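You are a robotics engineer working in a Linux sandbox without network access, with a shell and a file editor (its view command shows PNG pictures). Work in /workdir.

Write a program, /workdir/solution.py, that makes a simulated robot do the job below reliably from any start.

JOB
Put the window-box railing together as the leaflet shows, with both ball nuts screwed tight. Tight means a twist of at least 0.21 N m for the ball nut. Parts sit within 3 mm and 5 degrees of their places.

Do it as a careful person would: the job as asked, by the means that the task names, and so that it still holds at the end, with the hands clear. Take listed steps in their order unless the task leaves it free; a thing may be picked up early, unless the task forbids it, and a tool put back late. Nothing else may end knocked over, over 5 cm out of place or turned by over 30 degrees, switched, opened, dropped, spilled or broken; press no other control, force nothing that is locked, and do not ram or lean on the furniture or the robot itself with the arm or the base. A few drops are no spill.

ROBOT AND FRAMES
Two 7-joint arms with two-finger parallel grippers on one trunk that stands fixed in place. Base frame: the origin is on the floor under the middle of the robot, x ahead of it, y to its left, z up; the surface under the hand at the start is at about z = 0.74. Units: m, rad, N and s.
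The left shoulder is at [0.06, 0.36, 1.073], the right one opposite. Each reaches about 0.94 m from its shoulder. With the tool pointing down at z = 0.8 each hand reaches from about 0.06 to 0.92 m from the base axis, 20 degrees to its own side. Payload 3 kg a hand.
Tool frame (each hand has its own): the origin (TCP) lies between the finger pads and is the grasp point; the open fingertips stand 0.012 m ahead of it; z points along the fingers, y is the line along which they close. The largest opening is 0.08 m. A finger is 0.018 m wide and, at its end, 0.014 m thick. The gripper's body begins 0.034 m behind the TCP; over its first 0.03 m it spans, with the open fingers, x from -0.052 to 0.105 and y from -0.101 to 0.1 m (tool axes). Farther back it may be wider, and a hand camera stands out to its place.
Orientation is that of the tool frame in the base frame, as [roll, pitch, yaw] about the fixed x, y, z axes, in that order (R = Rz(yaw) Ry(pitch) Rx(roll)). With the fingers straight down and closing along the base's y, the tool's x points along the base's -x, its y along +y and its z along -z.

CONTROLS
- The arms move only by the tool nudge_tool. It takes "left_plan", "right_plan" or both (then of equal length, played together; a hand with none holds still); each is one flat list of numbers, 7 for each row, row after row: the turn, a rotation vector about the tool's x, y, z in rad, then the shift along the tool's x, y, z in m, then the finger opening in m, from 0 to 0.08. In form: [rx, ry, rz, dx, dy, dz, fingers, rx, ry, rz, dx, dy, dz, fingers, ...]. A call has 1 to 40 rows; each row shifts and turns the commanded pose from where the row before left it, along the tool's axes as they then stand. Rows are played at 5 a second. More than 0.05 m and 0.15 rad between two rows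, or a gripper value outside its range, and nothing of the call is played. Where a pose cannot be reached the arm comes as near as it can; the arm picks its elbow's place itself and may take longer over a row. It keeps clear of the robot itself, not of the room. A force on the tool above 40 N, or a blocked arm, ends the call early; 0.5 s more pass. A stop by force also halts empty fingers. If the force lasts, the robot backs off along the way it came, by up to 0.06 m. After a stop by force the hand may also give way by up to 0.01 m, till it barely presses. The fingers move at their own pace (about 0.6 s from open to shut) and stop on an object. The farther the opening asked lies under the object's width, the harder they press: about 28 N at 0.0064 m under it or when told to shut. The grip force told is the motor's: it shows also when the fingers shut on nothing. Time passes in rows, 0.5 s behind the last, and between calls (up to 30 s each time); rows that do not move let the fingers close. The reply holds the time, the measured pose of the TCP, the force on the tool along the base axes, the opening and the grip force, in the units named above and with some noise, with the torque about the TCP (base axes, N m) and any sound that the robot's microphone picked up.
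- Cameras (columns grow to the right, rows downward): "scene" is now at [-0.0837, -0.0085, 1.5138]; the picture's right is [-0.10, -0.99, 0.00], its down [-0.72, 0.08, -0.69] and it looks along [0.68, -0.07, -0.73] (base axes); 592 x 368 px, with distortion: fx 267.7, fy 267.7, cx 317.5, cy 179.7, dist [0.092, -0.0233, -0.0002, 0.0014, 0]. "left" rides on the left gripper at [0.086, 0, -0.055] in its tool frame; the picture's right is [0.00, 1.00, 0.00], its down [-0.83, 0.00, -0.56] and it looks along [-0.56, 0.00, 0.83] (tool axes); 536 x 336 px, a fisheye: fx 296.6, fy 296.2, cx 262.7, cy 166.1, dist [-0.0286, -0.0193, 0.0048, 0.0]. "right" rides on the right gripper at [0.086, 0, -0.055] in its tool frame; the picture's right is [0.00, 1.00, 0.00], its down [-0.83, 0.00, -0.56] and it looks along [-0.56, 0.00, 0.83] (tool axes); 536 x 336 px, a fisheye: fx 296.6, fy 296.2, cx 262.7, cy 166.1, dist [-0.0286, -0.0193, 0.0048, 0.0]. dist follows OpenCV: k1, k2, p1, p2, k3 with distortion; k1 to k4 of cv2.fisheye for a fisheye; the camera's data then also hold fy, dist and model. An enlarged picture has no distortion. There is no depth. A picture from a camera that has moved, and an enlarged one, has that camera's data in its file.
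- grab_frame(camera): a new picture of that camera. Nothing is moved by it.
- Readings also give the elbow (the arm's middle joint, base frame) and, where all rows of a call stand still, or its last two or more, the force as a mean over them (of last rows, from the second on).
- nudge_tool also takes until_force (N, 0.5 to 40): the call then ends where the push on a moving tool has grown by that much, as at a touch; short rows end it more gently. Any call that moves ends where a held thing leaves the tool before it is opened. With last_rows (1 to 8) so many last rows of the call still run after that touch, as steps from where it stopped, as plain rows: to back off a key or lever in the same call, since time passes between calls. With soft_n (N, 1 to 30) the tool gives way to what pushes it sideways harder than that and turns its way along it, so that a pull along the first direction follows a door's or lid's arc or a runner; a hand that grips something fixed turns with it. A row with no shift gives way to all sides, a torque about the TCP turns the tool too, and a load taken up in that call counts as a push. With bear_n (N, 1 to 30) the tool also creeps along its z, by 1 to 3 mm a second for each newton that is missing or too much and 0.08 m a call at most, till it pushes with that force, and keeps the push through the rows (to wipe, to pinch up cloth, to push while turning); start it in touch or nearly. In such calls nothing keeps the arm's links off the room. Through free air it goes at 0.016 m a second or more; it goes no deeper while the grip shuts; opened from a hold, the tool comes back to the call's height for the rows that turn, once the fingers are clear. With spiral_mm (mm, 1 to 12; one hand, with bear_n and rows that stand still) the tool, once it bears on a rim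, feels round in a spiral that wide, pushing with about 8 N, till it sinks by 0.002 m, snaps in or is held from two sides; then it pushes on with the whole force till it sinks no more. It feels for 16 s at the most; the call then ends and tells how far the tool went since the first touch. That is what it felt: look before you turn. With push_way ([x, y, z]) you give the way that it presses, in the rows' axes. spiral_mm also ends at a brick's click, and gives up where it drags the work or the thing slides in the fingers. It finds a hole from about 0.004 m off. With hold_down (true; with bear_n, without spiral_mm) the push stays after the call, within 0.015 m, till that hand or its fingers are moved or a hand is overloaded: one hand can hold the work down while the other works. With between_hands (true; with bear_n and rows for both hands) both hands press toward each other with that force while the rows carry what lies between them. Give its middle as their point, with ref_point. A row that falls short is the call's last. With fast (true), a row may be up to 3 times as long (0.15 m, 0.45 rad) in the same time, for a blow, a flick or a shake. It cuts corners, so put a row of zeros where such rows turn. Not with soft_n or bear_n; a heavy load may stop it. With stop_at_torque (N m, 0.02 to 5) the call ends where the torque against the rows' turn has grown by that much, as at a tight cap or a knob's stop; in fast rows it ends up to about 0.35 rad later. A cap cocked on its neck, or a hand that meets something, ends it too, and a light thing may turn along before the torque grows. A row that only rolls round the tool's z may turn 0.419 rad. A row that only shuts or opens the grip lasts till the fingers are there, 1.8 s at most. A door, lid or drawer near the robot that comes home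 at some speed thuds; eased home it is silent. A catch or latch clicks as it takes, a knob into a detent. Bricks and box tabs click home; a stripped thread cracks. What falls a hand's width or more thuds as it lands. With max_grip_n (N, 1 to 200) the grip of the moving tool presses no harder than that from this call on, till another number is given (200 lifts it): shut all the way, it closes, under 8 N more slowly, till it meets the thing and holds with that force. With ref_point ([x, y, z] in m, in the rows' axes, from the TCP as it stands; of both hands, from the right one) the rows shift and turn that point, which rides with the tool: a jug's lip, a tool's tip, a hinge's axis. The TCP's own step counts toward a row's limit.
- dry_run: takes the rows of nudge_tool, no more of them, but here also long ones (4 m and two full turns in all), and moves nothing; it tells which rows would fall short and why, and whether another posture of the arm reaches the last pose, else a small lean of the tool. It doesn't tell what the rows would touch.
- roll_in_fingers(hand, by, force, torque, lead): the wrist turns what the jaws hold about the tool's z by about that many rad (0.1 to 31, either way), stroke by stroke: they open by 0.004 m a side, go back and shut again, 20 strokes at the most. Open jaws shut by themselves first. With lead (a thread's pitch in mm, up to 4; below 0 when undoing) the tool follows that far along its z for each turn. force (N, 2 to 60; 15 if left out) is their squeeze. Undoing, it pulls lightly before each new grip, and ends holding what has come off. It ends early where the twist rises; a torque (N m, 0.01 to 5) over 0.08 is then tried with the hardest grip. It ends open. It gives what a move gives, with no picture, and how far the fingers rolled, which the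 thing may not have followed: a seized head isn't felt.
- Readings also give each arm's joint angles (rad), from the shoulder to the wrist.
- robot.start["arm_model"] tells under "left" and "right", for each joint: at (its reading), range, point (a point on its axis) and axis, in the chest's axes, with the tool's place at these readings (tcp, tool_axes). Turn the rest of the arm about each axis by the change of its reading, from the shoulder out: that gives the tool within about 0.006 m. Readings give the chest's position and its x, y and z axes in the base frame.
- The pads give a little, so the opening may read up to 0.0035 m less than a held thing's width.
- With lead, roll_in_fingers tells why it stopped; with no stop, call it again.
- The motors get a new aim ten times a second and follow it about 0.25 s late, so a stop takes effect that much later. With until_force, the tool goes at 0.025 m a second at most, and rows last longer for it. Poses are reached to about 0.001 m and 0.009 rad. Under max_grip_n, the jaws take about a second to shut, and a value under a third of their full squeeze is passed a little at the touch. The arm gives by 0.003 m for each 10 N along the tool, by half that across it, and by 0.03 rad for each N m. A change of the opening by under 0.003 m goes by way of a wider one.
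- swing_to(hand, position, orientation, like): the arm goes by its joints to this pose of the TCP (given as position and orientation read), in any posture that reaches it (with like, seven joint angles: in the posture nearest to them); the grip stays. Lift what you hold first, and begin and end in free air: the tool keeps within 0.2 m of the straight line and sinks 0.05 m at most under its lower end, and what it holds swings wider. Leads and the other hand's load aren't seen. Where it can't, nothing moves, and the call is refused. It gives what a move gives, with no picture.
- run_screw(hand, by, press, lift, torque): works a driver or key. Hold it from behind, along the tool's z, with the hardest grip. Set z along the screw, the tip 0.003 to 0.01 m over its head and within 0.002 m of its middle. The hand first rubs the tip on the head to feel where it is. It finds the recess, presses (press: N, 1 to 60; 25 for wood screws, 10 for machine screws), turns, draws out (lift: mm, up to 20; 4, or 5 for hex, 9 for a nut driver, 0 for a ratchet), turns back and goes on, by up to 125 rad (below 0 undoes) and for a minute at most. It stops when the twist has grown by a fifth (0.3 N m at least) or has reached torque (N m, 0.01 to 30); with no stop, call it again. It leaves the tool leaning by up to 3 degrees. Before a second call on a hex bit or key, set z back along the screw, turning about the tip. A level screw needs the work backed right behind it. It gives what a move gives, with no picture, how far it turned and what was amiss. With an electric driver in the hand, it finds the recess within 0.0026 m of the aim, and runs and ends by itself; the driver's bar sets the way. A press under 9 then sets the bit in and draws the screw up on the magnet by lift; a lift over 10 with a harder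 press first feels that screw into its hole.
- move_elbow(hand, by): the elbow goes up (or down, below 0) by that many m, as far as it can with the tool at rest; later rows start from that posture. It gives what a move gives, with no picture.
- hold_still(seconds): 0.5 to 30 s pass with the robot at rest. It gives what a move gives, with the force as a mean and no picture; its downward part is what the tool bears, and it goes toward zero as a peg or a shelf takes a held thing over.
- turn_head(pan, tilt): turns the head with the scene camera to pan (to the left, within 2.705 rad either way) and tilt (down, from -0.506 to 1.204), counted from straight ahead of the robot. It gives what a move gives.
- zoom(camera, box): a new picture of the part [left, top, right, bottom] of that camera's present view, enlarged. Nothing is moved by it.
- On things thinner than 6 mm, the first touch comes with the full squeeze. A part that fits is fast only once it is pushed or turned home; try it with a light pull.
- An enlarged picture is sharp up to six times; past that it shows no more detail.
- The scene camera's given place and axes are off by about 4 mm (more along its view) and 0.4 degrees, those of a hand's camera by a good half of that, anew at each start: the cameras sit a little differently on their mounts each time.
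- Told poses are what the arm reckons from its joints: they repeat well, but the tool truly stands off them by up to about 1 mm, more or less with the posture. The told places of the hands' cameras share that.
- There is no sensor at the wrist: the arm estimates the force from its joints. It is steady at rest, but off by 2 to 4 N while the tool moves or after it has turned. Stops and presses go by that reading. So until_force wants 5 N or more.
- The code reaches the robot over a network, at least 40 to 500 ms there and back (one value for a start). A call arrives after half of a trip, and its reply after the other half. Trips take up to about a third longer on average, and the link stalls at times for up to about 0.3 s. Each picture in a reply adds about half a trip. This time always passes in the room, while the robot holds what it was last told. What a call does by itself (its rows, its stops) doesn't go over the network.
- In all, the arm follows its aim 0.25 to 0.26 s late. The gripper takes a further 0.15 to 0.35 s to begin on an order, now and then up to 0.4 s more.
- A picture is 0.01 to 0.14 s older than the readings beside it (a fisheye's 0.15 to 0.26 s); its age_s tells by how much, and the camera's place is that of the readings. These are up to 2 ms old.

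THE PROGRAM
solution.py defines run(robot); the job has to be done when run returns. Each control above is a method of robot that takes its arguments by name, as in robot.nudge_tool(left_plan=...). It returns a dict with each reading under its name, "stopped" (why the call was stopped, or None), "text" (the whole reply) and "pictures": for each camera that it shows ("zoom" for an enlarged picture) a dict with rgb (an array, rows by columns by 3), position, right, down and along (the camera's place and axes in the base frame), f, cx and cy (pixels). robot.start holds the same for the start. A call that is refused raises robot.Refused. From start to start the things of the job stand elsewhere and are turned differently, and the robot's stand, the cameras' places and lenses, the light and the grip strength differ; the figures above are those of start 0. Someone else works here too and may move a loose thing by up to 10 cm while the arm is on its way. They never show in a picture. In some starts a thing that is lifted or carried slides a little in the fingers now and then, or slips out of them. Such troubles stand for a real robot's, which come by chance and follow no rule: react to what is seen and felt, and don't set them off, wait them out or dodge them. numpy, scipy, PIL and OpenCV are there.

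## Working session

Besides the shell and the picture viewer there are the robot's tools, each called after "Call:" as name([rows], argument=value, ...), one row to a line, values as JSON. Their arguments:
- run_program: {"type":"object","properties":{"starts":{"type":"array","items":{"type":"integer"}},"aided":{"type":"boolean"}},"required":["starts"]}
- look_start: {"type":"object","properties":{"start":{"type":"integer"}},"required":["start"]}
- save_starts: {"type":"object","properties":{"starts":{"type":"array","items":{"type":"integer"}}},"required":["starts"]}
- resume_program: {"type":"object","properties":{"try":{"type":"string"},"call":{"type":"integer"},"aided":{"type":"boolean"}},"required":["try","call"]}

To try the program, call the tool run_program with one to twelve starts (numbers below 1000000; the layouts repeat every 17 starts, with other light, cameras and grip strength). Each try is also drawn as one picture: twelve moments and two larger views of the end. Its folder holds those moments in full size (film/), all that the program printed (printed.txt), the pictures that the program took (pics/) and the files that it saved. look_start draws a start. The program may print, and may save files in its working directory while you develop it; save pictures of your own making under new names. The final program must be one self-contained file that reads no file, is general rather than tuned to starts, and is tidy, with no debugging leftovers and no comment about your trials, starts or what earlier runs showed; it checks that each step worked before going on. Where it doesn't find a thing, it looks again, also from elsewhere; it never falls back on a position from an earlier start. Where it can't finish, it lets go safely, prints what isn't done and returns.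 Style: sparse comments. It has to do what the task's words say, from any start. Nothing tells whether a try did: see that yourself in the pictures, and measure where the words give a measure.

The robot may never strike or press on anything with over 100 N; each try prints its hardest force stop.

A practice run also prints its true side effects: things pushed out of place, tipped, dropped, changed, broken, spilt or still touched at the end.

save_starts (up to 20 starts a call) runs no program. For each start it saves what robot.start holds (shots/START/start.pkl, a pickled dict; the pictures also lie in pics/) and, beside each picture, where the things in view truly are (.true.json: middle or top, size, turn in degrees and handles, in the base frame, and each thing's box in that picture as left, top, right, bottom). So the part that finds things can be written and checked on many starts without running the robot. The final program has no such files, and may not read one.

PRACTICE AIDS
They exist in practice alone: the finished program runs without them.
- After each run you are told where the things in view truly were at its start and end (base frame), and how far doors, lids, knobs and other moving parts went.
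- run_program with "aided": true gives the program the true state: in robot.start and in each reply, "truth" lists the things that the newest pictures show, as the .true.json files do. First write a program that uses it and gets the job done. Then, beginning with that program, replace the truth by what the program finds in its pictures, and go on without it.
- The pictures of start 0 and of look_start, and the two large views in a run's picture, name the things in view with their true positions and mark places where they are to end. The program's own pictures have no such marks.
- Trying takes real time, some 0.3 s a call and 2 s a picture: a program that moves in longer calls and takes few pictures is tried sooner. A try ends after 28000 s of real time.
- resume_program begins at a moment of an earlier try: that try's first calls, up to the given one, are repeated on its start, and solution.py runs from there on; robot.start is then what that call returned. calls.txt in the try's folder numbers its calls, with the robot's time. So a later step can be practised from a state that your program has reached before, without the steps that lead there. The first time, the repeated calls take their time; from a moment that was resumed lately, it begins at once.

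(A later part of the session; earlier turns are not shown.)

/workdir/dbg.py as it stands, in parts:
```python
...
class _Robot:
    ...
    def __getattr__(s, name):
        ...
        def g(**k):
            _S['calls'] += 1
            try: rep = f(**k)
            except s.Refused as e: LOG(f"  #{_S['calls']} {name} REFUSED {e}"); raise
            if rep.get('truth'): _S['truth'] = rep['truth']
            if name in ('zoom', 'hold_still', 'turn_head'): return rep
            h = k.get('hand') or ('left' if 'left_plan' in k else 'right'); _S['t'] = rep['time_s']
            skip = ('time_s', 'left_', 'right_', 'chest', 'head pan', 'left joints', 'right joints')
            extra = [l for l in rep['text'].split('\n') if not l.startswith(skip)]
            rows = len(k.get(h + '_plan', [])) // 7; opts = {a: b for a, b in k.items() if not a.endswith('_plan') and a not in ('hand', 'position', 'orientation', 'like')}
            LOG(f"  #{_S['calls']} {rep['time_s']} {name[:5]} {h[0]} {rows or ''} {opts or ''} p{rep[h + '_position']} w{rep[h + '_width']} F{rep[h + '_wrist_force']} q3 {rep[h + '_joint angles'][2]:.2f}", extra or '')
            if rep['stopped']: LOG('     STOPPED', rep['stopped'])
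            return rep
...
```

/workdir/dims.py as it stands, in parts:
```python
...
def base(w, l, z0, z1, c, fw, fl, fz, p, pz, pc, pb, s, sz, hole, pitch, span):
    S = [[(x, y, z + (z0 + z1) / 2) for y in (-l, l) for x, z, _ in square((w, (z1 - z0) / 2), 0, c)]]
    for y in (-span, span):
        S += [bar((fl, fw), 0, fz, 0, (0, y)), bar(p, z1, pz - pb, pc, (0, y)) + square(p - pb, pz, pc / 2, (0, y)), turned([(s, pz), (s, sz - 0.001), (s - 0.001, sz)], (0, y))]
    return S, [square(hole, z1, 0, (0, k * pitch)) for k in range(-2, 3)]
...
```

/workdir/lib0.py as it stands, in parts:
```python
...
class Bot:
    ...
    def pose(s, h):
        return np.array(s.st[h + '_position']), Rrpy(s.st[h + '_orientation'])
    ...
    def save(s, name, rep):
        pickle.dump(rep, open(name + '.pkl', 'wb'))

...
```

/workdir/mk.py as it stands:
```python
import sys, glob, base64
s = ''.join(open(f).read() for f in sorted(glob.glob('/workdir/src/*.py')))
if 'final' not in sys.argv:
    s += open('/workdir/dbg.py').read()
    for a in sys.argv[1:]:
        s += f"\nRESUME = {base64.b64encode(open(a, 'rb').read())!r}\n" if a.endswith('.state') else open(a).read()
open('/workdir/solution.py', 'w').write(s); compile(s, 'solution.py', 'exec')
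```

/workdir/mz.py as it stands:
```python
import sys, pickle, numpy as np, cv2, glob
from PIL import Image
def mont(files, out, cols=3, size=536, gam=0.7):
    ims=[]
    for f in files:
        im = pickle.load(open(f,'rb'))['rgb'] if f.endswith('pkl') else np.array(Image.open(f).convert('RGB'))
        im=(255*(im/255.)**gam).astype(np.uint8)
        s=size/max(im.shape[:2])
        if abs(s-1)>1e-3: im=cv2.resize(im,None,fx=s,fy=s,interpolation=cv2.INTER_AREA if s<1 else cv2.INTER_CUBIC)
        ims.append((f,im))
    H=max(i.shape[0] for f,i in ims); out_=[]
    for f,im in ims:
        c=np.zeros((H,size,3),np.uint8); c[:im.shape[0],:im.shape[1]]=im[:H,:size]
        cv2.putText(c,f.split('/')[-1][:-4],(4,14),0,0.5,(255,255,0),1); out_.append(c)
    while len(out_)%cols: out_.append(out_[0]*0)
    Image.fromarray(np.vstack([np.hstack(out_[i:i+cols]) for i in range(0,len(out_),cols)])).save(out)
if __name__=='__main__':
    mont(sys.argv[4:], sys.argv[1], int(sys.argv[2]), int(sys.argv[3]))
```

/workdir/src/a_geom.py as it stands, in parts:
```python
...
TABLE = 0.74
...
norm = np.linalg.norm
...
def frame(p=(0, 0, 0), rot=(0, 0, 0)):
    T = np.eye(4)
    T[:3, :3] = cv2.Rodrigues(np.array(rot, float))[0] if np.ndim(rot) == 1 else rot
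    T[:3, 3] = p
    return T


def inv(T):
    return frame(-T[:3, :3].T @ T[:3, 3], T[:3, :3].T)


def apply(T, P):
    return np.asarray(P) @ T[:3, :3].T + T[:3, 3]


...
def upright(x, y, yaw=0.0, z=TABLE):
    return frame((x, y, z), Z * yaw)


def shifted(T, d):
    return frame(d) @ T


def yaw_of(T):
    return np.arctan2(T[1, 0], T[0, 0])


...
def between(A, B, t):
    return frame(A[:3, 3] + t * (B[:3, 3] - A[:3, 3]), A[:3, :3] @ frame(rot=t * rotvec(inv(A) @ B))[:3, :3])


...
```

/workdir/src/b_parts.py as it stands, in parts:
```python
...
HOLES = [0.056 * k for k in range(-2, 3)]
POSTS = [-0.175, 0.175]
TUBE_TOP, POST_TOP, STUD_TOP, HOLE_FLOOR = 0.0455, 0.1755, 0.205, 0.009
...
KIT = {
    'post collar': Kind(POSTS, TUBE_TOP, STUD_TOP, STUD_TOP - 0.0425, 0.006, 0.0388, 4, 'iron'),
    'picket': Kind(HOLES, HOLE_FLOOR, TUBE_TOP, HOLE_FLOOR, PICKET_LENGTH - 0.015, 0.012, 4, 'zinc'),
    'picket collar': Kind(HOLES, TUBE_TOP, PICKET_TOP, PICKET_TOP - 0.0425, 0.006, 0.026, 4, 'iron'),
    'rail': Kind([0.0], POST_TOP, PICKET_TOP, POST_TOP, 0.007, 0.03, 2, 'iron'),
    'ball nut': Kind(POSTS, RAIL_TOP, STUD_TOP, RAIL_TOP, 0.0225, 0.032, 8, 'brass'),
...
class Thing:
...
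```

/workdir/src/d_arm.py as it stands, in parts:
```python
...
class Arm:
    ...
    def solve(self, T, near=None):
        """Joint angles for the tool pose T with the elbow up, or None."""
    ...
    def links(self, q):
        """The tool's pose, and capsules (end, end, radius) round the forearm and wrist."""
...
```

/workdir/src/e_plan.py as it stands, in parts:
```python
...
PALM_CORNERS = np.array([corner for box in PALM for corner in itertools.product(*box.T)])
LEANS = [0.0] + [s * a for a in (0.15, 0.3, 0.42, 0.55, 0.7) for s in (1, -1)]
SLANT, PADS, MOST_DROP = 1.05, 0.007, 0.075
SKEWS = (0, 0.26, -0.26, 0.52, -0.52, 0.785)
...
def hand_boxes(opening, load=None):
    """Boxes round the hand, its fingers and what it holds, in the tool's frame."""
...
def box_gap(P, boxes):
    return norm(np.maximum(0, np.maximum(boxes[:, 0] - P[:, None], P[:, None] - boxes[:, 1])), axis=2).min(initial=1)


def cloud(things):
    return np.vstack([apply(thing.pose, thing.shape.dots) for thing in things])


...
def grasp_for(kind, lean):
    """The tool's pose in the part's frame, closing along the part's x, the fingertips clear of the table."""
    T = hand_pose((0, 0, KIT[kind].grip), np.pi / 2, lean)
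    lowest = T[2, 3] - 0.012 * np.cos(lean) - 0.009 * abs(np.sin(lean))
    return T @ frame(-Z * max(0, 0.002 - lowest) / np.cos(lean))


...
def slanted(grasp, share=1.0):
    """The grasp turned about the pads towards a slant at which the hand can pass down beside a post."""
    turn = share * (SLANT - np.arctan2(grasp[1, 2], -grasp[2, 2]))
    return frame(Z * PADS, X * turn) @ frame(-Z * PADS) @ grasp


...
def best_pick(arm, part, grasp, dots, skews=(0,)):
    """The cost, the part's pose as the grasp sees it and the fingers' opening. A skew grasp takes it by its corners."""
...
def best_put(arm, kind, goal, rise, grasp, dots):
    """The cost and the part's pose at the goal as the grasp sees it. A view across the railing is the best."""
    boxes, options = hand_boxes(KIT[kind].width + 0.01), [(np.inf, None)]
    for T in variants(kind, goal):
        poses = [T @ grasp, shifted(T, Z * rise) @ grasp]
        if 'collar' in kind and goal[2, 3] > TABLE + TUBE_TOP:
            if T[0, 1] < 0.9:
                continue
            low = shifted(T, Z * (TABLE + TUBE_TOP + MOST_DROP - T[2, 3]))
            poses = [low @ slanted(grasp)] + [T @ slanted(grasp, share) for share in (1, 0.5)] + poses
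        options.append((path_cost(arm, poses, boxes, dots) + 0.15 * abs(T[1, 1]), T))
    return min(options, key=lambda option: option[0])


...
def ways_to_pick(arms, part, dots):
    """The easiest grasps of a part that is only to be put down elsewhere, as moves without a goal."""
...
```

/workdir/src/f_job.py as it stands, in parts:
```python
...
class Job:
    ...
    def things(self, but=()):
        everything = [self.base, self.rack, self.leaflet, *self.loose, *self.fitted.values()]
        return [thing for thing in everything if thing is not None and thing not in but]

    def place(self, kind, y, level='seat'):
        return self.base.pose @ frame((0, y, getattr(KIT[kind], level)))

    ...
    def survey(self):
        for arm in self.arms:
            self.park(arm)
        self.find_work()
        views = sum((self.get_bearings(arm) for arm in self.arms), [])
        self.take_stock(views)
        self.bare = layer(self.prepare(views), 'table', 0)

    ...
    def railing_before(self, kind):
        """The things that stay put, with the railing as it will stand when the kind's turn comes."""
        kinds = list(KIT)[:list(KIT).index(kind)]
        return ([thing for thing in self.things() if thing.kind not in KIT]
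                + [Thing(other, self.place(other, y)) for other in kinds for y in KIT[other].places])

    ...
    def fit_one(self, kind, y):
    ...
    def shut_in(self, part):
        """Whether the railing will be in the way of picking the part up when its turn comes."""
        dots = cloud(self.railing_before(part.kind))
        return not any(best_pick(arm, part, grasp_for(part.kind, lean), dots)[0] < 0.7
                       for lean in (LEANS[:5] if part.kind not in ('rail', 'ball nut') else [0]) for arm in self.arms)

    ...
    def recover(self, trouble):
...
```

View /workdir/pics/a.png

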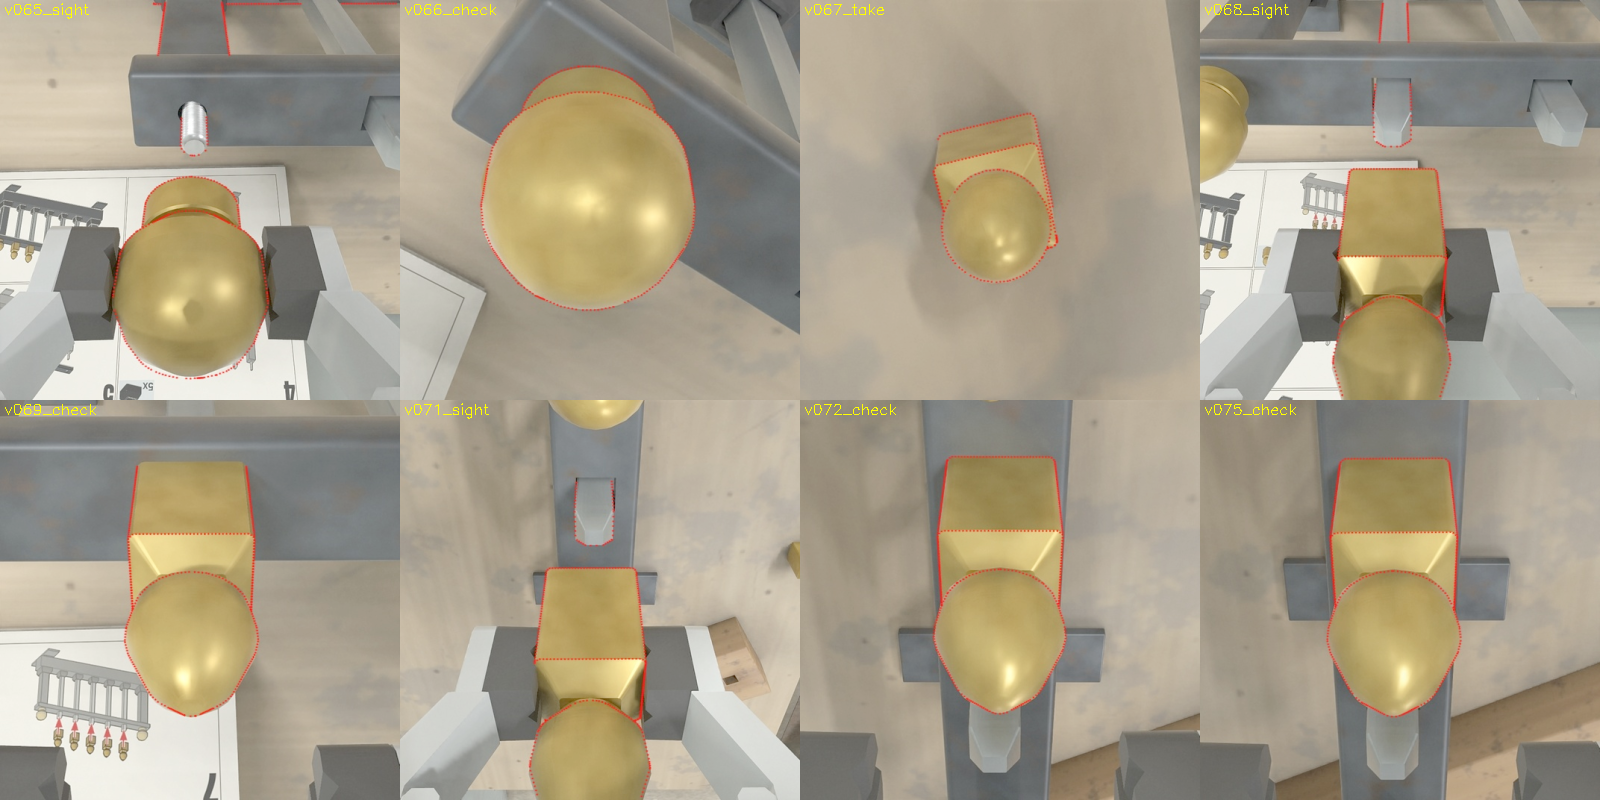

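```bash
cd /workdir && cat > off2.py <<'E'
from off import *
import zlib
np.set_printoptions(suppress=True, linewidth=200)
def restore(path):
    st = pickle.loads(zlib.decompress(open(path, 'rb').read())); job = Job.__new__(Job); job.robot = None; job.arms = []; job.__dict__.update(st['rest'])
    for d in st['arms']:
        a = Arm.__new__(Arm); a.__dict__.update(d); a.robot = None; a.held = None; job.arms.append(a)
    th = lambda t: t and Thing(*t)
    job.base, job.rack, job.leaflet = th(st['base']), th(st['rack']), th(st['leaflet']); job.loose = [th(t) for t in st['loose']]
    job.fitted = {k: th(t) for k, t in st['fitted'].items()}; job.bare = st['bare'] * 1.0
    return job
E
python3 - <<'E'
exec(open('/workdir/off2.py').read())
job=restore('/workdir/runs/015_start4/s0450.state')
for t in job.things(): print(t.kind, t.pose[:3,3].round(3), round(np.degrees(yaw_of(t.pose))))
nut=[t for t in job.loose if t.kind=='ball nut'][0]
dots=cloud(job.things([nut]))
print(job.shut_in(nut))
for arm in job.arms:
    g=grasp_for('ball nut',0)
    print(arm.name, best_pick(arm,nut,g,dots)[0], best_put(arm,'ball nut',job.place('ball nut',0.175,'release'),0.04,g,dots)[0])
print([(m.arm.name,round(m.cost,2)) for m in ways_to_pick(job.arms,nut,dots)])
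E
grep -n "ball nut\|^clear\|^take\|set_down" runs/009_start4/log.txt | cut -c1-150 | head -30
```

```text
base [0.639 0.1   0.74 ] 0
rack [0.589 0.414 0.74 ] 29
leaflet [ 0.843 -0.206  0.74 ] 2
finial [ 0.797 -0.338  0.74 ] 54
finial [0.444 0.23  0.74 ] -101
finial [ 0.684 -0.411  0.74 ] 19
finial [ 0.537 -0.135  0.74 ] 46
finial [ 0.444 -0.015  0.74 ] 78
ball nut [ 0.76  -0.021  0.74 ] 2
post collar [ 0.639 -0.075  0.786] 0
post collar [0.639 0.275 0.786] 0
picket [ 0.639 -0.012  0.749] 0
picket [0.639 0.043 0.749] 0
picket [0.639 0.099 0.749] 0
picket [0.639 0.156 0.749] 0
picket [0.639 0.212 0.749] 0
picket collar [ 0.639 -0.012  0.786] 0
picket collar [0.639 0.044 0.786] 0
picket collar [0.639 0.1   0.786] 0
picket collar [0.639 0.156 0.786] 0
picket collar [0.639 0.212 0.786] 0
rail [0.639 0.1   0.916] 0
ball nut [ 0.639 -0.075  0.93 ] 0
True
right inf inf
left inf 0.16611541029246213
[]
46:   ball nut [ 0.5637 -0.2381  0.74  ] -5
47:   ball nut [ 0.7596 -0.0208  0.74  ] 2
50:take post collar right at [ 0.729 -0.264  0.74 ] cost 0.47 lean 0.00 yaw 107>0 to [ 0.639 -0.075  0.903]
78:take post collar right at [ 0.759 -0.447  0.74 ] cost 0.07 lean 0.00 yaw -47
86:set_down post collar right at [ 0.759 -0.447  0.74 ] cost 0.07 lean 0.00 yaw -47>180 to [0.569 0.195 0.74 ]
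96:take post collar left at [0.569 0.195 0.74 ] cost 0.69 lean 0.00 yaw 180>0 to [0.639 0.275 0.903]
119:clear_the_way
120:take finial right at [ 0.79  -0.179  0.74 ] cost 1.20 lean 0.55 yaw 45
128:set_down finial right at [ 0.79  -0.179  0.74 ] cost 1.20 lean 0.55 yaw 45>180 to [ 0.444 -0.015  0.74 ]
138:take picket left at [0.501 0.365 0.746] cost 0.16 lean 0.00 yaw -61>0 to [ 0.639 -0.012  0.749]
164:take picket left at [0.637 0.442 0.746] cost 0.09 lean 0.00 yaw 29>0 to [0.639 0.044 0.749]
189:take picket left at [0.591 0.417 0.746] cost 0.05 lean 0.00 yaw -61>0 to [0.639 0.1   0.749]
213:take picket left at [0.681 0.469 0.746] cost 0.04 lean 0.00 yaw -61>0 to [0.639 0.156 0.749]
```

```bash
cd /workdir && sed -i "s/F{rep\[h + '_wrist_force'\]} q3/F{rep[h + '_wrist_force']} M{rep[h + '_wrist_torque']} q3/" dbg.py && cat > exp4.py <<'E'

def _asm(self):
    self.survey()
    for kind, ys in (('post collar', POSTS), ('picket', HOLES[:1]), ('picket collar', HOLES[:1])):
        for y in ys:
            for _ in range(3):
                if (kind, y) not in self.fitted:
                    try: self.fit_one(kind, y)
                    except Trouble as t: self.recover(t)
Job.assemble = _asm
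E
python3 mk.py exp4.py
```

```text
(no output)
```

Call:
run_program(starts=[2,3])

```text
start 2: the program ran to its end; ended at 215 s after 91 calls; force stops 0; side effects: none; picture: runs/017_start2/film.png
truly, at the start (base frame, m): picket middle [0.466, 0.303, 0.848], turned -102.0 degrees; small collar middle [0.441, -0.334, 0.748], turned 84.0 degrees; finial middle [0.463, -0.428, 0.768], turned 167.0 degrees; picket middle [0.517, 0.292, 0.848], turned -102.0 degrees; small collar middle [0.52, -0.408, 0.748], turned -165.0 degrees; finial middle [0.373, -0.1, 0.768], turned 31.0 degrees; picket middle [0.568, 0.28, 0.848], turned -102.0 degrees; small collar middle [0.652, -0.305, 0.748], turned -62.0 degrees; finial middle [0.699, -0.492, 0.768], turned -32.0 degrees; picket middle [0.619, 0.269, 0.848], turned -102.0 degrees; small collar middle [0.743, -0.377, 0.748], turned 31.0 degrees; finial middle [0.815, -0.086, 0.768], turned 24.0 degrees; picket middle [0.67, 0.258, 0.848], turned -102.0 degrees; small collar middle [0.371, -0.271, 0.748], turned -96.0 degrees; finial middle [0.42, -0.271, 0.768], turned 178.0 degrees; top rail middle [0.451, -0.012, 0.747], turned -91.0 degrees
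truly, at the end (base frame, m): picket middle [0.466, 0.303, 0.848], turned -102.0 degrees; small collar middle [0.441, -0.334, 0.748], turned 84.0 degrees; finial middle [0.463, -0.428, 0.768], turned 167.0 degrees; picket middle [0.517, 0.292, 0.848], turned -102.0 degrees; small collar middle [0.52, -0.408, 0.748], turned -165.0 degrees; finial middle [0.393, -0.13, 0.768], turned -90.0 degrees; picket middle [0.568, 0.28, 0.848], turned -102.0 degrees; small collar middle [0.652, -0.305, 0.748], turned -62.0 degrees; finial middle [0.393, 0.116, 0.768], turned 90.0 degrees; picket middle [0.619, 0.269, 0.848], turned -102.0 degrees; small collar middle [0.743, -0.377, 0.748], turned 31.0 degrees; finial middle [0.815, -0.086, 0.768], turned 24.0 degrees; picket middle [0.67, 0.258, 0.848], turned -102.0 degrees; small collar middle [0.371, -0.271, 0.748], turned -96.0 degrees; finial middle [0.42, -0.271, 0.768], turned 178.0 degrees; top rail middle [0.451, -0.012, 0.747], turned -91.0 degrees
#91 trouble: no post collar can be reached
~~~~~~~~~~~^^^^^^^^^
  File "solution.py", line 1299, in g
    try: r = f(self, *a, **k)
             ~^^^^^^^^^^^^^^^
  File "solution.py", line 1189, in fit_one
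    raise Trouble(f'no {kind} can be reached')
<run_path>.Trouble: no post collar can be reached

calls 91 pictures 21 sim 214.8 real 443 cpu 233

start 3: the program ran to its end; ended at 86 s after 64 calls; force stops 0; side effects: none; picture: runs/017_start3/film.png
truly, at the start (base frame, m): picket middle [0.476, 0.331, 0.848], turned -76.0 degrees; small collar middle [0.679, -0.348, 0.748], turned -172.0 degrees; finial middle [0.422, -0.357, 0.768], turned -163.0 degrees; picket middle [0.526, 0.343, 0.848], turned -76.0 degrees; small collar middle [0.377, -0.017, 0.748], turned 60.0 degrees; finial middle [0.547, -0.435, 0.768], turned -36.0 degrees; picket middle [0.577, 0.355, 0.848], turned -76.0 degrees; small collar middle [0.392, -0.074, 0.748], turned -152.0 degrees; finial middle [0.741, -0.369, 0.768], turned -23.0 degrees; picket middle [0.627, 0.368, 0.848], turned -76.0 degrees; small collar middle [0.709, 0.045, 0.748], turned 162.0 degrees; finial middle [0.673, -0.274, 0.768], turned -109.0 degrees; picket middle [0.678, 0.38, 0.848], turned -76.0 degrees; small collar middle [0.523, -0.254, 0.748], turned -95.0 degrees; finial middle [0.786, -0.002, 0.768], turned 112.0 degrees; top rail middle [0.445, 0.0, 0.747], turned -90.0 degrees
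truly, at the end (base frame, m): picket middle [0.476, 0.331, 0.848], turned -76.0 degrees; small collar middle [0.679, -0.348, 0.748], turned -172.0 degrees; finial middle [0.422, -0.357, 0.768], turned -163.0 degrees; picket middle [0.526, 0.343, 0.848], turned -76.0 degrees; small collar middle [0.377, -0.017, 0.748], turned 60.0 degrees; finial middle [0.547, -0.435, 0.768], turned -36.0 degrees; picket middle [0.577, 0.355, 0.848], turned -76.0 degrees; small collar middle [0.392, -0.074, 0.748], turned -152.0 degrees; finial middle [0.741, -0.369, 0.768], turned -23.0 degrees; picket middle [0.627, 0.368, 0.848], turned -76.0 degrees; small collar middle [0.709, 0.045, 0.748], turned 162.0 degrees; finial middle [0.673, -0.274, 0.768], turned -109.0 degrees; picket middle [0.678, 0.38, 0.848], turned -76.0 degrees; small collar middle [0.523, -0.254, 0.748], turned -95.0 degrees; finial middle [0.786, -0.002, 0.768], turned 112.0 degrees; top rail middle [0.445, 0.0, 0.747], turned -90.0 degrees
#64 trouble: no post collar can be reached
~~~~~~~~~~~^^^^^^^^^
  File "solution.py", line 1299, in g
    try: r = f(self, *a, **k)
             ~^^^^^^^^^^^^^^^
  File "solution.py", line 1189, in fit_one
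    raise Trouble(f'no {kind} can be reached')
<run_path>.Trouble: no post collar can be reached

calls 64 pictures 19 sim 84.5 real 146 cpu 57
```

```bash
cd /workdir && cat > t9.py <<'E'
exec(open('/workdir/off2.py').read())
job=restore('/workdir/runs/017_start3/s0064.state')
def why(arm, q, boxes, dots):
    T, caps = arm.links(q); P = apply(inv(T), dots)
    out = [round(1000 * box_gap(P, boxes[i:i + 1])) for i in range(len(boxes))]
    c = []
    for a, b, r in caps:
        P = dots - a; al = np.clip(P @ (b - a) / ((b - a) @ (b - a)), 0, 1); c.append(round(1000 * (norm(P - al[:, None] * (b - a), axis=1).min() - r)))
    return out[:7], min(out[7:]), c, round(1000 * (apply(T, PALM_CORNERS)[:, 2].min() - TABLE))
print(job.base.pose[:3,3], job.arms[0].limits.T, job.arms[0].points.round(3), job.arms[0].zero)
dots=cloud(job.things()); g=grasp_for('post collar',0)
for arm in job.arms:
  for y in (-0.175,0,0.175):
    T=job.place('post collar',y,'release')@frame(rot=-Z*np.pi/2)
    low = shifted(T, Z * (TABLE + TUBE_TOP + MOST_DROP - T[2, 3]))
    q=None
    for P in [T@g]+[T@slanted(g,s) for s in (0.25,0.5,0.75,1)]+[low@slanted(g)]:
        q=arm.solve(P,q); print(arm.name,y,None if q is None else (q.round(2), why(arm,q,hand_boxes(0.048),dots)))
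E
python3 t9.py
```

```text
[0.58960759 0.00149742 0.74      ] [[-2.86234 -1.72788 -2.86234  0.10472 -2.86234 -0.57596 -3.64774]
 [ 2.86234  1.72788  2.86234  3.03687  2.86234  3.12414  2.07694]] [[ 0.06  -0.36   1.073]
 [ 0.06  -0.36   1.073]
 [ 0.045 -0.364  1.389]
 [ 0.122 -0.336  1.393]
 [ 0.484 -0.205  1.314]
 [ 0.484 -0.205  1.314]
 [ 0.567 -0.176  1.207]] [ 0.26546 -0.05027  0.08221  2.03348  0.00454  1.15838  0.3454 ]
right -0.175 (array([0.34, 0.25, 0.  , 2.17, 0.  , 0.72, 0.34]), ([7, 43, 24, 27, 36, 73, 73], 11, [333, 510, 165, 143, 128, 60], 211))
right -0.175 (array([ 0.34,  0.19,  0.  ,  2.35, -0.24,  0.36,  0.55]), ([7, 43, 22, 34, 42, 73, 73], 11, [339, 529, 170, 147, 128, 60], 199))
right -0.175 (array([ 0.24,  0.2 ,  0.  ,  2.38, -1.16,  0.13,  1.37]), ([9, 45, 22, 42, 49, 75, 76], 11, [336, 521, 176, 148, 131, 63], 171))
right -0.175 None
right -0.175 (array([ 0.38,  0.19,  0.  ,  2.39, -2.49,  0.56, -3.53]), ([22, 57, 33, 47, 57, 87, 89], 11, [338, 528, 174, 149, 142, 77], 111))
right -0.175 (array([ 0.39,  0.29,  0.  ,  2.38, -2.54,  0.63, -3.44]), ([13, 44, 16, 46, 56, 68, 77], 11, [303, 494, 153, 120, 122, 65], 69))
right 0 (array([0.6 , 0.46, 0.  , 1.85, 0.  , 0.83, 0.6 ]), ([69, 91, 153, 157, 161, 107, 100], 114, [308, 440, 213, 168, 177, 153], 210))
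right 0 (array([ 0.61,  0.39,  0.  ,  2.03, -0.3 ,  0.53,  0.86]), ([69, 92, 154, 156, 160, 108, 101], 113, [315, 462, 223, 158, 166, 154], 199))
right 0 (array([ 0.59,  0.37,  0.  ,  2.1 , -0.93,  0.36,  1.42]), ([69, 94, 154, 134, 140, 110, 104], 113, [310, 471, 186, 147, 152, 156], 171))
right 0 None
right 0 None
right 0 None
right 0.175 (array([0.79, 0.82, 0.  , 1.23, 0.  , 1.09, 0.79]), ([6, 42, 24, 27, 36, 72, 72], 11, [303, 336, 165, 143, 127, 60], 210))
right 0.175 (array([ 0.82,  0.71,  0.  ,  1.47, -0.27,  0.79,  1.  ]), ([7, 43, 22, 34, 42, 73, 73], 11, [317, 376, 171, 146, 128, 60], 199))
right 0.175 (array([ 0.84,  0.67,  0.  ,  1.61, -0.7 ,  0.62,  1.36]), ([9, 45, 22, 42, 49, 74, 76], 11, [318, 401, 176, 148, 131, 63], 171))
right 0.175 (array([ 0.85,  0.66,  0.  ,  1.65, -1.2 ,  0.61,  1.81]), ([14, 50, 26, 47, 57, 59, 81], 11, [321, 420, 180, 149, 136, 69], 142))
right 0.175 None
right 0.175 None
left -0.175 (array([0.79, 0.81, 0.  , 1.25, 0.  , 1.08, 0.79]), ([6, 42, 24, 27, 36, 72, 72], 11, [304, 288, 165, 143, 127, 60], 210))
left -0.175 (array([ 0.82,  0.71,  0.  ,  1.49, -0.27,  0.79,  1.  ]), ([7, 43, 22, 34, 42, 73, 73], 11, [318, 329, 170, 146, 128, 60], 199))
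left -0.175 (array([ 0.83,  0.66,  0.  ,  1.62, -0.7 ,  0.61,  1.36]), ([9, 45, 22, 42, 49, 75, 76], 11, [319, 361, 176, 148, 131, 63], 171))
left -0.175 (array([ 0.85,  0.65,  0.  ,  1.66, -1.2 ,  0.61,  1.81]), ([14, 50, 26, 47, 57, 80, 81], 11, [322, 364, 180, 149, 136, 69], 142))
left -0.175 None
left -0.175 None
left 0 (array([0.6 , 0.45, 0.  , 1.86, 0.  , 0.83, 0.6 ]), ([69, 91, 153, 157, 161, 107, 100], 114, [309, 362, 213, 168, 177, 153], 210))
left 0 (array([ 0.61,  0.38,  0.  ,  2.04, -0.3 ,  0.52,  0.86]), ([69, 92, 154, 156, 160, 108, 101], 113, [306, 387, 224, 158, 166, 154], 199))
left 0 (array([ 0.58,  0.37,  0.  ,  2.11, -0.93,  0.35,  1.42]), ([69, 94, 154, 134, 140, 110, 104], 113, [295, 405, 186, 147, 152, 156], 171))
left 0 None
left 0 None
left 0 None
left 0.175 (array([0.33, 0.25, 0.  , 2.18, 0.  , 0.72, 0.33]), ([7, 43, 24, 27, 36, 73, 73], 11, [285, 414, 165, 143, 128, 60], 211))
left 0.175 (array([ 0.33,  0.19,  0.  ,  2.36, -0.24,  0.36,  0.55]), ([7, 43, 22, 34, 42, 73, 73], 11, [280, 432, 171, 121, 128, 60], 199))
left 0.175 (array([ 0.23,  0.2 ,  0.  ,  2.38, -1.17,  0.13,  1.37]), ([9, 45, 22, 42, 49, 74, 76], 11, [266, 434, 98, 88, 98, 63], 171))
left 0.175 None
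left 0.175 (array([ 0.37,  0.19,  0.  ,  2.4 , -2.49,  0.55, -3.52]), ([22, 55, 33, 47, 57, 53, 89], 11, [280, 434, 75, 70, 122, 77], 111))
left 0.175 (array([ 0.39,  0.29,  0.  ,  2.38, -2.55,  0.63, -3.44]), ([13, 44, 16, 46, 56, 53, 77], 11, [249, 406, 47, 42, 104, 65], 69))
```

```bash
cd /workdir && sed -i 's/SLANT, PADS, MOST_DROP = 1.05, 0.007, 0.075/SLANT, PADS, MOST_DROP = -1.2, 0.007, 0.06/' src/e_plan.py && sed -i 's/if T\[0, 1\] < 0.9:/if T[0, 1] > 0.5:/' src/e_plan.py && cat > t10.py <<'E'
exec(open('/workdir/t9.py').read().split("print(job.base")[0])
job.loose=[]; job.rack=job.leaflet=None
for bx,by in ((0.58,0),(0.69,0.1),(0.69,0)):
  job.base.pose=upright(bx,by)
  for kind,y in (('post collar',-0.175),('picket collar',-0.112),('picket collar',0.0)):
    dots=cloud(job.railing_before(kind)); g=grasp_for(kind,0)
    for arm in job.arms:
        T=job.place(kind,y,'release')@frame(rot=Z*np.pi/2)
        low = job.place(kind,y,'seat')@frame(rot=Z*np.pi/2)
        qs=[];q=None
        for P in [T@g]+[T@slanted(g,s) for s in np.linspace(0.1,1,10)]+[between(T,low,t)@slanted(g) for t in (0.5,1)]:
            q=arm.solve(P,q); qs.append(q)
        if any(q is None for q in qs): print(bx,by,kind,y,arm.name,[q is not None for q in qs]); continue
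        qs=np.array(qs); w=[why(arm,q,hand_boxes(KIT[kind].width+0.01),dots) for q in qs]
        print(bx,by,kind,y,arm.name,'q6min',qs[:,5].min().round(2),qs[-1].round(2),'palm',min(min(x[0]) for x in w),'caps',min(min(x[2]) for x in w),'table',w[-1][3],[round(1000*(min(a[2],b[2])-r-TABLE)) for a,b,r in arm.links(qs[-1])[1]][2:])
E
python3 t10.py
```

```text
0.58 0 post collar -0.175 right q6min 0.13 [ 0.46  0.51  0.    2.4  -2.63  1.   -0.12] palm 6 caps 59 table 22 [152, 147, 78, 55]
0.58 0 post collar -0.175 left q6min 0.6 [ 0.95  0.92  0.    1.59 -1.86  0.91 -0.65] palm 6 caps 59 table 22 [98, 93, 78, 55]
0.58 0 picket collar -0.112 right q6min 0.21 [ 0.58  0.56  0.    2.31 -2.47  0.97 -0.18] palm 6 caps 59 table 22 [146, 141, 78, 55]
0.58 0 picket collar -0.112 left q6min 0.51 [ 0.89  0.81  0.    1.8  -1.99  0.91 -0.52] palm 5 caps 59 table 22 [112, 107, 78, 55]
0.58 0 picket collar 0.0 right q6min 0.36 [ 0.76  0.66  0.    2.09 -2.22  0.94 -0.33] palm 5 caps 59 table 22 [132, 127, 78, 55]
0.58 0 picket collar 0.0 left q6min 0.36 [ 0.76  0.66  0.    2.09 -2.22  0.94 -0.33] palm 5 caps 59 table 22 [132, 127, 78, 55]
0.69 0.1 post collar -0.175 right q6min 0.25 [ 0.51  0.75  0.    1.91 -2.45  0.79 -0.32] palm 6 caps 59 table 22 [133, 128, 78, 55]
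0.69 0.1 post collar -0.175 left q6min 0.44 [ 0.7   0.93  0.    1.57 -2.1   0.77 -0.59] palm 6 caps 59 table 22 [105, 100, 78, 55]
0.69 0.1 picket collar -0.112 right q6min 0.33 [ 0.6   0.81  0.    1.79 -2.31  0.78 -0.42] palm 5 caps 59 table 22 [122, 117, 78, 55]
0.69 0.1 picket collar -0.112 left q6min 0.36 [ 0.63  0.84  0.    1.73 -2.25  0.78 -0.47] palm 5 caps 59 table 22 [118, 113, 78, 55]
0.69 0.1 picket collar 0.0 right q6min 0.48 [ 0.73  0.97  0.    1.5  -2.04  0.77 -0.64] palm 5 caps 59 table 22 [99, 94, 78, 55]
0.69 0.1 picket collar 0.0 left q6min 0.22 [ 0.47  0.73  0.    1.95 -2.51  0.8  -0.29] palm 5 caps 59 table 22 [136, 131, 78, 55]
0.69 0 post collar -0.175 right q6min 0.13 [ 0.35  0.67  0.    2.06 -2.69  0.82 -0.19] palm 6 caps 59 table 22 [146, 141, 78, 55]
0.69 0 post collar -0.175 left [False, False, True, True, True, True, True, True, True, True, True, True, True]
0.69 0 picket collar -0.112 right q6min 0.2 [ 0.45  0.72  0.    1.97 -2.54  0.8  -0.27] palm 5 caps 59 table 22 [138, 133, 78, 55]
0.69 0 picket collar -0.112 left q6min 0.5 [ 0.74  0.99  0.    1.46 -2.01  0.77 -0.67] palm 5 caps 59 table 22 [96, 91, 78, 55]
0.69 0 picket collar 0.0 right q6min 0.34 [ 0.61  0.83  0.    1.76 -2.28  0.78 -0.45] palm 5 caps 59 table 22 [120, 115, 78, 55]
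0.69 0 picket collar 0.0 left q6min 0.34 [ 0.61  0.83  0.    1.76 -2.28  0.78 -0.45] palm 5 caps 59 table 22 [120, 115, 78, 55]
```

```bash
cd /workdir && sed -i "s/ q3 {rep\[h + '_joint angles'\]\[2\]:.2f}\"/ q{np.round(rep[h + '_joint angles'], 1)[2:].tolist()}\"/" dbg.py && python3 mk.py runs/017_start3/s0064.state exp4.py; grep -n "LOG(f\"  #" dbg.py | cut -c1-260
```

```text
15:            except s.Refused as e: LOG(f"  #{_S['calls']} {name} REFUSED {e}"); raise
22:            LOG(f"  #{_S['calls']} {rep['time_s']} {name[:5]} {h[0]} {rows or ''} {opts or ''} p{rep[h + '_position']} w{rep[h + '_width']} F{rep[h + '_wrist_force']} M{rep[h + '_wrist_torque']} q{np.round(rep[h + '_joint angles'], 1)[2:].tolist()}", extra 
```

Call:
resume_program(try="017_start3", call=64)

```text
start 3: the program ran to its end; ended at 301 s after 124 calls; force stops 0; side effects: none; picture: runs/018_start3/film.png
truly, at the start (base frame, m): picket middle [0.476, 0.331, 0.848], turned -76.0 degrees; small collar middle [0.679, -0.348, 0.748], turned -172.0 degrees; finial middle [0.422, -0.357, 0.768], turned -163.0 degrees; picket middle [0.526, 0.343, 0.848], turned -76.0 degrees; small collar middle [0.377, -0.017, 0.748], turned 60.0 degrees; finial middle [0.547, -0.435, 0.768], turned -36.0 degrees; picket middle [0.577, 0.355, 0.848], turned -76.0 degrees; small collar middle [0.392, -0.074, 0.748], turned -152.0 degrees; finial middle [0.741, -0.369, 0.768], turned -23.0 degrees; picket middle [0.627, 0.368, 0.848], turned -76.0 degrees; small collar middle [0.709, 0.045, 0.748], turned 162.0 degrees; finial middle [0.673, -0.274, 0.768], turned -109.0 degrees; picket middle [0.678, 0.38, 0.848], turned -76.0 degrees; small collar middle [0.523, -0.254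, 0.748], turned -95.0 degrees; finial middle [0.786, -0.002, 0.768], turned 112.0 degrees; top rail middle [0.445, 0.0, 0.747], turned -90.0 degrees
truly, at the end (base frame, m): picket middle [0.476, 0.331, 0.848], turned -76.0 degrees; small collar middle [0.679, -0.348, 0.748], turned -172.0 degrees; finial middle [0.422, -0.357, 0.768], turned -163.0 degrees; picket middle [0.526, 0.343, 0.848], turned -76.0 degrees; small collar middle [0.59, -0.111, 0.794], turned 0.0 degrees; finial middle [0.547, -0.435, 0.768], turned -36.0 degrees; picket middle [0.577, 0.355, 0.848], turned -76.0 degrees; small collar middle [0.392, -0.074, 0.748], turned -152.0 degrees; finial middle [0.741, -0.369, 0.768], turned -23.0 degrees; picket middle [0.627, 0.368, 0.848], turned -76.0 degrees; small collar middle [0.709, 0.045, 0.748], turned 162.0 degrees; finial middle [0.673, -0.274, 0.768], turned -109.0 degrees; picket middle [0.59, -0.111, 0.852], turned -90.0 degrees; small collar middle [0.523, -0.254, 0.748], turned -95.0 degrees; finial middle [0.786, -0.002, 0.768], turned 112.0 degrees; top rail middle [0.445, 0.0, 0.747], turned -90.0 degrees
#72 trouble: the grasp missed a post collar
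#78 trouble: a post collar is not where it was
calls 188 pictures 39 sim 299.9 real 408 cpu 17
```

```bash
cd /workdir && R=$(ls -d runs/018*); grep -v "swing" $R/log.txt | grep -A7 "^take\|^lower" | grep -v "take\b.*fit\|'until_force': 8\|^--" | cut -c1-250 | grep -A7 "^lower\|^take" | grep -v "v0.._take" | head -70; python3 mz.py pics/a.png 4 400 $R/v*sight.jpg $R/v*check.jpg
```

```text
take post collar left at [0.29  0.009 0.74 ] cost 0.90 lean -0.30 yaw 232>180 to [ 0.59  -0.174  0.902]
  #68 93.1 nudge l 7  p[0.2844, -0.0093, 0.8045] w0.0588 F[1.5, -0.7, 0.3] M[-0.11, 0.1, 0.13] q[-0.1, 2.4, -0.2, 0.7, -0.3] 
  #70 97.5 nudge l 2  p[0.2839, 0.0038, 0.7562] w0.0 F[0.6, -0.3, -2.3] M[0.24, 0.06, -0.04] q[-0.1, 2.4, -0.2, 0.5, -0.3] 
  #71 99.1 nudge l 2  p[0.2839, 0.0038, 0.7562] w0.0588 F[0.8, -0.6, -2.1] M[0.26, 0.09, -0.03] q[-0.1, 2.4, -0.2, 0.5, -0.3] 
  #72 101.7 nudge l 9  p[0.2837, -0.0698, 0.9996] w0.0588 F[0.4, 2.3, -0.6] M[-0.15, 0.12, 0.0] q[-0.0, 2.2, -0.1, 1.2, -0.4] 
TROUBLE the grasp missed a post collar
take post collar left at [0.289 0.276 0.74 ] cost 0.92 lean -0.30 yaw 267>180 to [ 0.59  -0.174  0.902]
TROUBLE a post collar is not where it was
recover
look_round
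  mounts [[-0.9, -1.2, -1.3, -2.1, -1.3, 4.0], [0.4, -0.3, -0.5, 1.2, 3.2, -4.6]]
  missing {}
   post collar [ 0.3828 -0.1661  0.74  ] 69
take post collar right at [ 0.383 -0.166  0.74 ] cost 0.95 lean -0.15 yaw -21>-90 to [ 0.59  -0.174  0.902]
  #98 143.9 nudge r 7  p[0.3908, -0.1712, 0.8043] w0.0588 F[-1.1, 0.0, 0.8] M[-0.01, 0.14, -0.05] q[0.1, 2.7, 0.3, 0.4, 0.6] 
  #100 148.5 nudge r 2  p[0.384, -0.1677, 0.7551] w0.0385 F[1.0, -0.4, 0.1] M[-0.03, 0.01, -0.01] q[0.1, 2.7, 0.3, 0.2, 0.6] 
  #101 149.3 nudge r 1  p[0.3833, -0.1677, 0.7701] w0.0385 F[0.8, -0.8, -1.5] M[0.17, -0.11, -0.14] q[0.1, 2.7, 0.3, 0.3, 0.6] 
insert
  #102 151.1 nudge r 6  p[0.3843, -0.1674, 1.0002] w0.0385 F[0.1, -1.0, -0.4] M[-0.04, -0.22, -0.24] q[0.1, 2.6, 0.2, 1.0, 0.8] 
lower
  #110 161.6 nudge r 2 {'max_grip_n': 5} p[0.5898, -0.1762, 0.9192] w0.0389 F[1.2, -0.5, -2.1] M[0.09, 0.2, 0.13] q[0.0, 2.2, 0.2, 0.7, 1.7] 
  #111 167.8 nudge r 28  p[0.5894, -0.1827, 0.9057] w0.0389 F[4.0, 3.5, 0.7] M[-0.19, -0.1, 0.37] q[0.2, 2.2, 1.3, 1.2, 0.6] 
  #112 172.4 nudge r 11 {'until_force': 12, 'max_grip_n': 10} p[0.5894, -0.1824, 0.8056] w0.0389 F[0.4, -0.3, -1.9] M[-0.08, 0.1, -0.04] q[0.2, 2.1, 1.3, 1.1, 0.5] 
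  #113 173.8 nudge r 2 {'max_grip_n': 200} p[0.5895, -0.1824, 0.8056] w0.05 F[0.5, -0.6, -0.9] M[0.0, -0.1, 0.02] q[0.2, 2.1, 1.3, 1.1, 0.5] 
  #114 174.8 nudge r 2  p[0.5894, -0.2339, 0.8258] w0.05 F[-1.2, 0.2, -2.2] M[0.04, -0.12, -0.06] q[0.2, 2.1, 1.3, 1.2, 0.5] 
check
     fit v030_check ['post collar'] d[0.6, -1.5, -0.1, 0.0, 0.0, -4.2] s 0.62
take post collar right at [ 0.456 -0.244  0.74 ] cost 1.16 lean -0.30 yaw 262>180 to [0.59  0.176 0.902]
  #117 179.1 nudge r 4  p[0.588, -0.2344, 0.9999] w0.05 F[0.4, 0.3, -1.5] M[-0.06, 0.2, -0.05] q[0.2, 2.2, 1.2, 1.3, 0.8] 
  #121 184.6 nudge r 7  p[0.4535, -0.2635, 0.8043] w0.0488 F[-3.3, -2.3, -3.7] M[0.24, 0.01, -0.3] q[0.1, 2.7, 1.1, 0.3, 1.0] 
  #123 188.6 nudge r 2  p[0.4559, -0.2487, 0.7562] w0.0385 F[-1.0, 0.0, 3.7] M[-0.04, -0.15, 0.12] q[0.2, 2.5, 1.3, 0.2, 0.8] 
  #124 189.7 nudge r 2  p[0.4559, -0.249, 0.771] w0.0385 F[0.4, -0.3, 1.6] M[0.18, 0.14, 0.15] q[0.2, 2.6, 1.2, 0.2, 0.9] 
insert
lower
  #135 207.3 nudge r 2 {'max_grip_n': 5} p[0.5867, 0.1755, 0.9182] w0.0389 F[-0.2, 1.5, 0.4] M[0.02, -0.01, 0.16] q[0.0, 1.5, -0.4, 0.8, -2.1] 
  #136 213.6 nudge r 28  p[0.5806, 0.1756, 0.9052] w0.0389 F[-1.9, 1.7, -1.6] M[0.1, 0.31, 0.01] q[-0.8, 1.7, -1.4, 0.5, -0.8] 
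  #137 218.1 nudge r 10 {'until_force': 12, 'max_grip_n': 10} p[0.5803, 0.1757, 0.8066] w0.0389 F[1.3, -2.0, -1.2] M[0.14, -0.04, 0.22] q[-0.7, 1.6, -1.4, 0.5, -0.7] 
  #138 219.5 nudge r 2 {'max_grip_n': 200} p[0.58, 0.1761, 0.8065] w0.05 F[-1.4, -1.0, -0.4] M[-0.07, -0.09, 0.12] q[-0.7, 1.6, -1.4, 0.5, -0.7] 
  #139 220.7 nudge r 2  p[0.529, 0.176, 0.8267] w0.05 F[0.3, -3.8, 0.0] M[0.13, 0.06, 0.26] q[-0.7, 1.7, -1.4, 0.5, -0.6] 
check
     fit v033_check ['post collar'] d[-0.1, -0.7, -0.1, 0.0, -0.0, 3.3] s 0.78
take picket left at [0.679 0.381 0.746] cost 0.21 lean 0.00 yaw 15>0 to [ 0.59  -0.111  0.749]
  #142 224.3 nudge r 4  p[0.5298, 0.1757, 1.0006] w0.05 F[1.3, -2.2, 0.2] M[0.07, 0.14, 0.16] q[-0.8, 1.9, -1.3, 0.6, -1.0] 
  #147 234.4 nudge l 2  p[0.6765, 0.3811, 0.9861] w0.0318 F[-1.1, 2.1, -1.6] M[-0.2, -0.04, -0.02] q[0.0, 1.9, -0.0, 0.9, 0.2] 
  #149 238.4 nudge l 2  p[0.6769, 0.3812, 0.9358] w0.0118 F[1.4, 0.8, 1.9] M[-0.06, 0.19, 0.05] q[0.0, 2.0, -0.0, 0.8, 0.2] 
  #150 239.8 nudge l 4  p[0.6768, 0.3811, 0.9854] w0.0118 F[1.6, -0.5, -2.7] M[0.07, 0.21, -0.07] q[0.0, 1.9, -0.0, 0.9, 0.2] 
insert
take picket collar left at [ 0.377 -0.016  0.74 ] cost 0.90 lean -0.30 yaw 239>180 to [ 0.59  -0.111  0.911]
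  #167 265.7 nudge l 7  p[0.3681, -0.0297, 0.8037] w0.0459 F[1.7, -2.5, -0.4] M[0.39, -0.05, 0.05] q[-0.1, 2.3, -0.4, 0.6, -0.8] 
  #170 271.3 nudge l 2  p[0.3756, -0.0181, 0.7556] w0.0252 F[0.9, -0.6, 2.0] M[0.19, 0.08, 0.15] q[-0.1, 2.3, -0.5, 0.5, -0.7] 
  #171 272.3 nudge l 2  p[0.3756, -0.0175, 0.7705] w0.0252 F[0.1, -1.4, -2.5] M[0.17, 0.0, 0.01] q[-0.1, 2.3, -0.5, 0.5, -0.7] 
insert
lower
  #182 286.4 nudge l 2 {'max_grip_n': 5} p[0.5885, -0.1107, 0.9284] w0.0259 F[-2.8, 1.7, -0.3] M[-0.18, -0.34, 0.01] q[-0.0, 1.8, -0.4, 0.6, -2.1] 
  #183 292.6 nudge l 28  p[0.5816, -0.1107, 0.9141] w0.0259 F[-0.4, 1.4, -0.3] M[-0.12, 0.03, -0.06] q[-0.8, 1.9, -1.6, 0.5, -0.6] 
  #184 297.5 nudge l 11 {'until_force': 12, 'max_grip_n': 10} p[0.5817, -0.1101, 0.8068] w0.0259 F[-0.5, -0.3, 0.8] M[0.0, 0.01, -0.08] q[-0.7, 1.8, -1.7, 0.5, -0.4] 
  #185 298.9 nudge l 2 {'max_grip_n': 200} p[0.5817, -0.1101, 0.8069] w0.0366 F[0.6, 1.5, 1.3] M[-0.07, 0.03, -0.23] q[-0.7, 1.8, -1.7, 0.5, -0.4] 
  #186 299.9 nudge l 2  p[0.53, -0.1101, 0.8269] w0.0366 F[0.4, -1.2, -0.7] M[0.17, -0.17, 0.11] q[-0.7, 1.9, -1.7, 0.5, -0.4] 
check
     fit v039_check ['picket collar'] d[1.6, 0.5, 0.2, 0.0, 0.0, 3.0] s 0.94
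```

```bash
cd /workdir && R=runs/018_start3; ls $R | grep jpg | tr '\n' ' '; python3 mz.py pics/a.png 5 320 $R/v020*.jpg $R/v021*.jpg $R/v022*.jpg $R/v027*.jpg $R/v029*.jpg $R/v030*.jpg $R/v038*.jpg $R/v039*.jpg runs/017_start3/v001*.jpg runs/017_start3/v011*.jpg; python3 - <<'E'
exec(open('/workdir/off2.py').read())
ims=[]
for p in ('017_start3','017_start2','009_start4'):
    job=restore(f'/workdir/runs/{p}/s0064.state'); im=(job.bare*255).astype(np.uint8)[::-1,::-1]; ims.append(cv2.resize(im,None,fx=0.62,fy=0.62))
a=np.array(Image.open('/workdir/pics/a.png')); b=np.zeros((ims[0].shape[0],a.shape[1],3),np.uint8); h=np.hstack(ims); b[:,:h.shape[1]]=h[...,None]
Image.fromarray(np.vstack([a,b])).save('/workdir/pics/a.png')
E
```

```text
v020_take.jpg v021_survey_view.jpg v022_take.jpg v023_survey_view.jpg v024_survey_view.jpg v025_survey_view.jpg v026_survey_view.jpg v027_survey_view.jpg v028_take.jpg v029_sight.jpg v030_check.jpg v031_take.jpg v032_sight.jpg v033_check.jpg v034_take.jpg v035_sight.jpg v036_check.jpg v037_take.jpg v038_sight.jpg v039_check.jpg 
```

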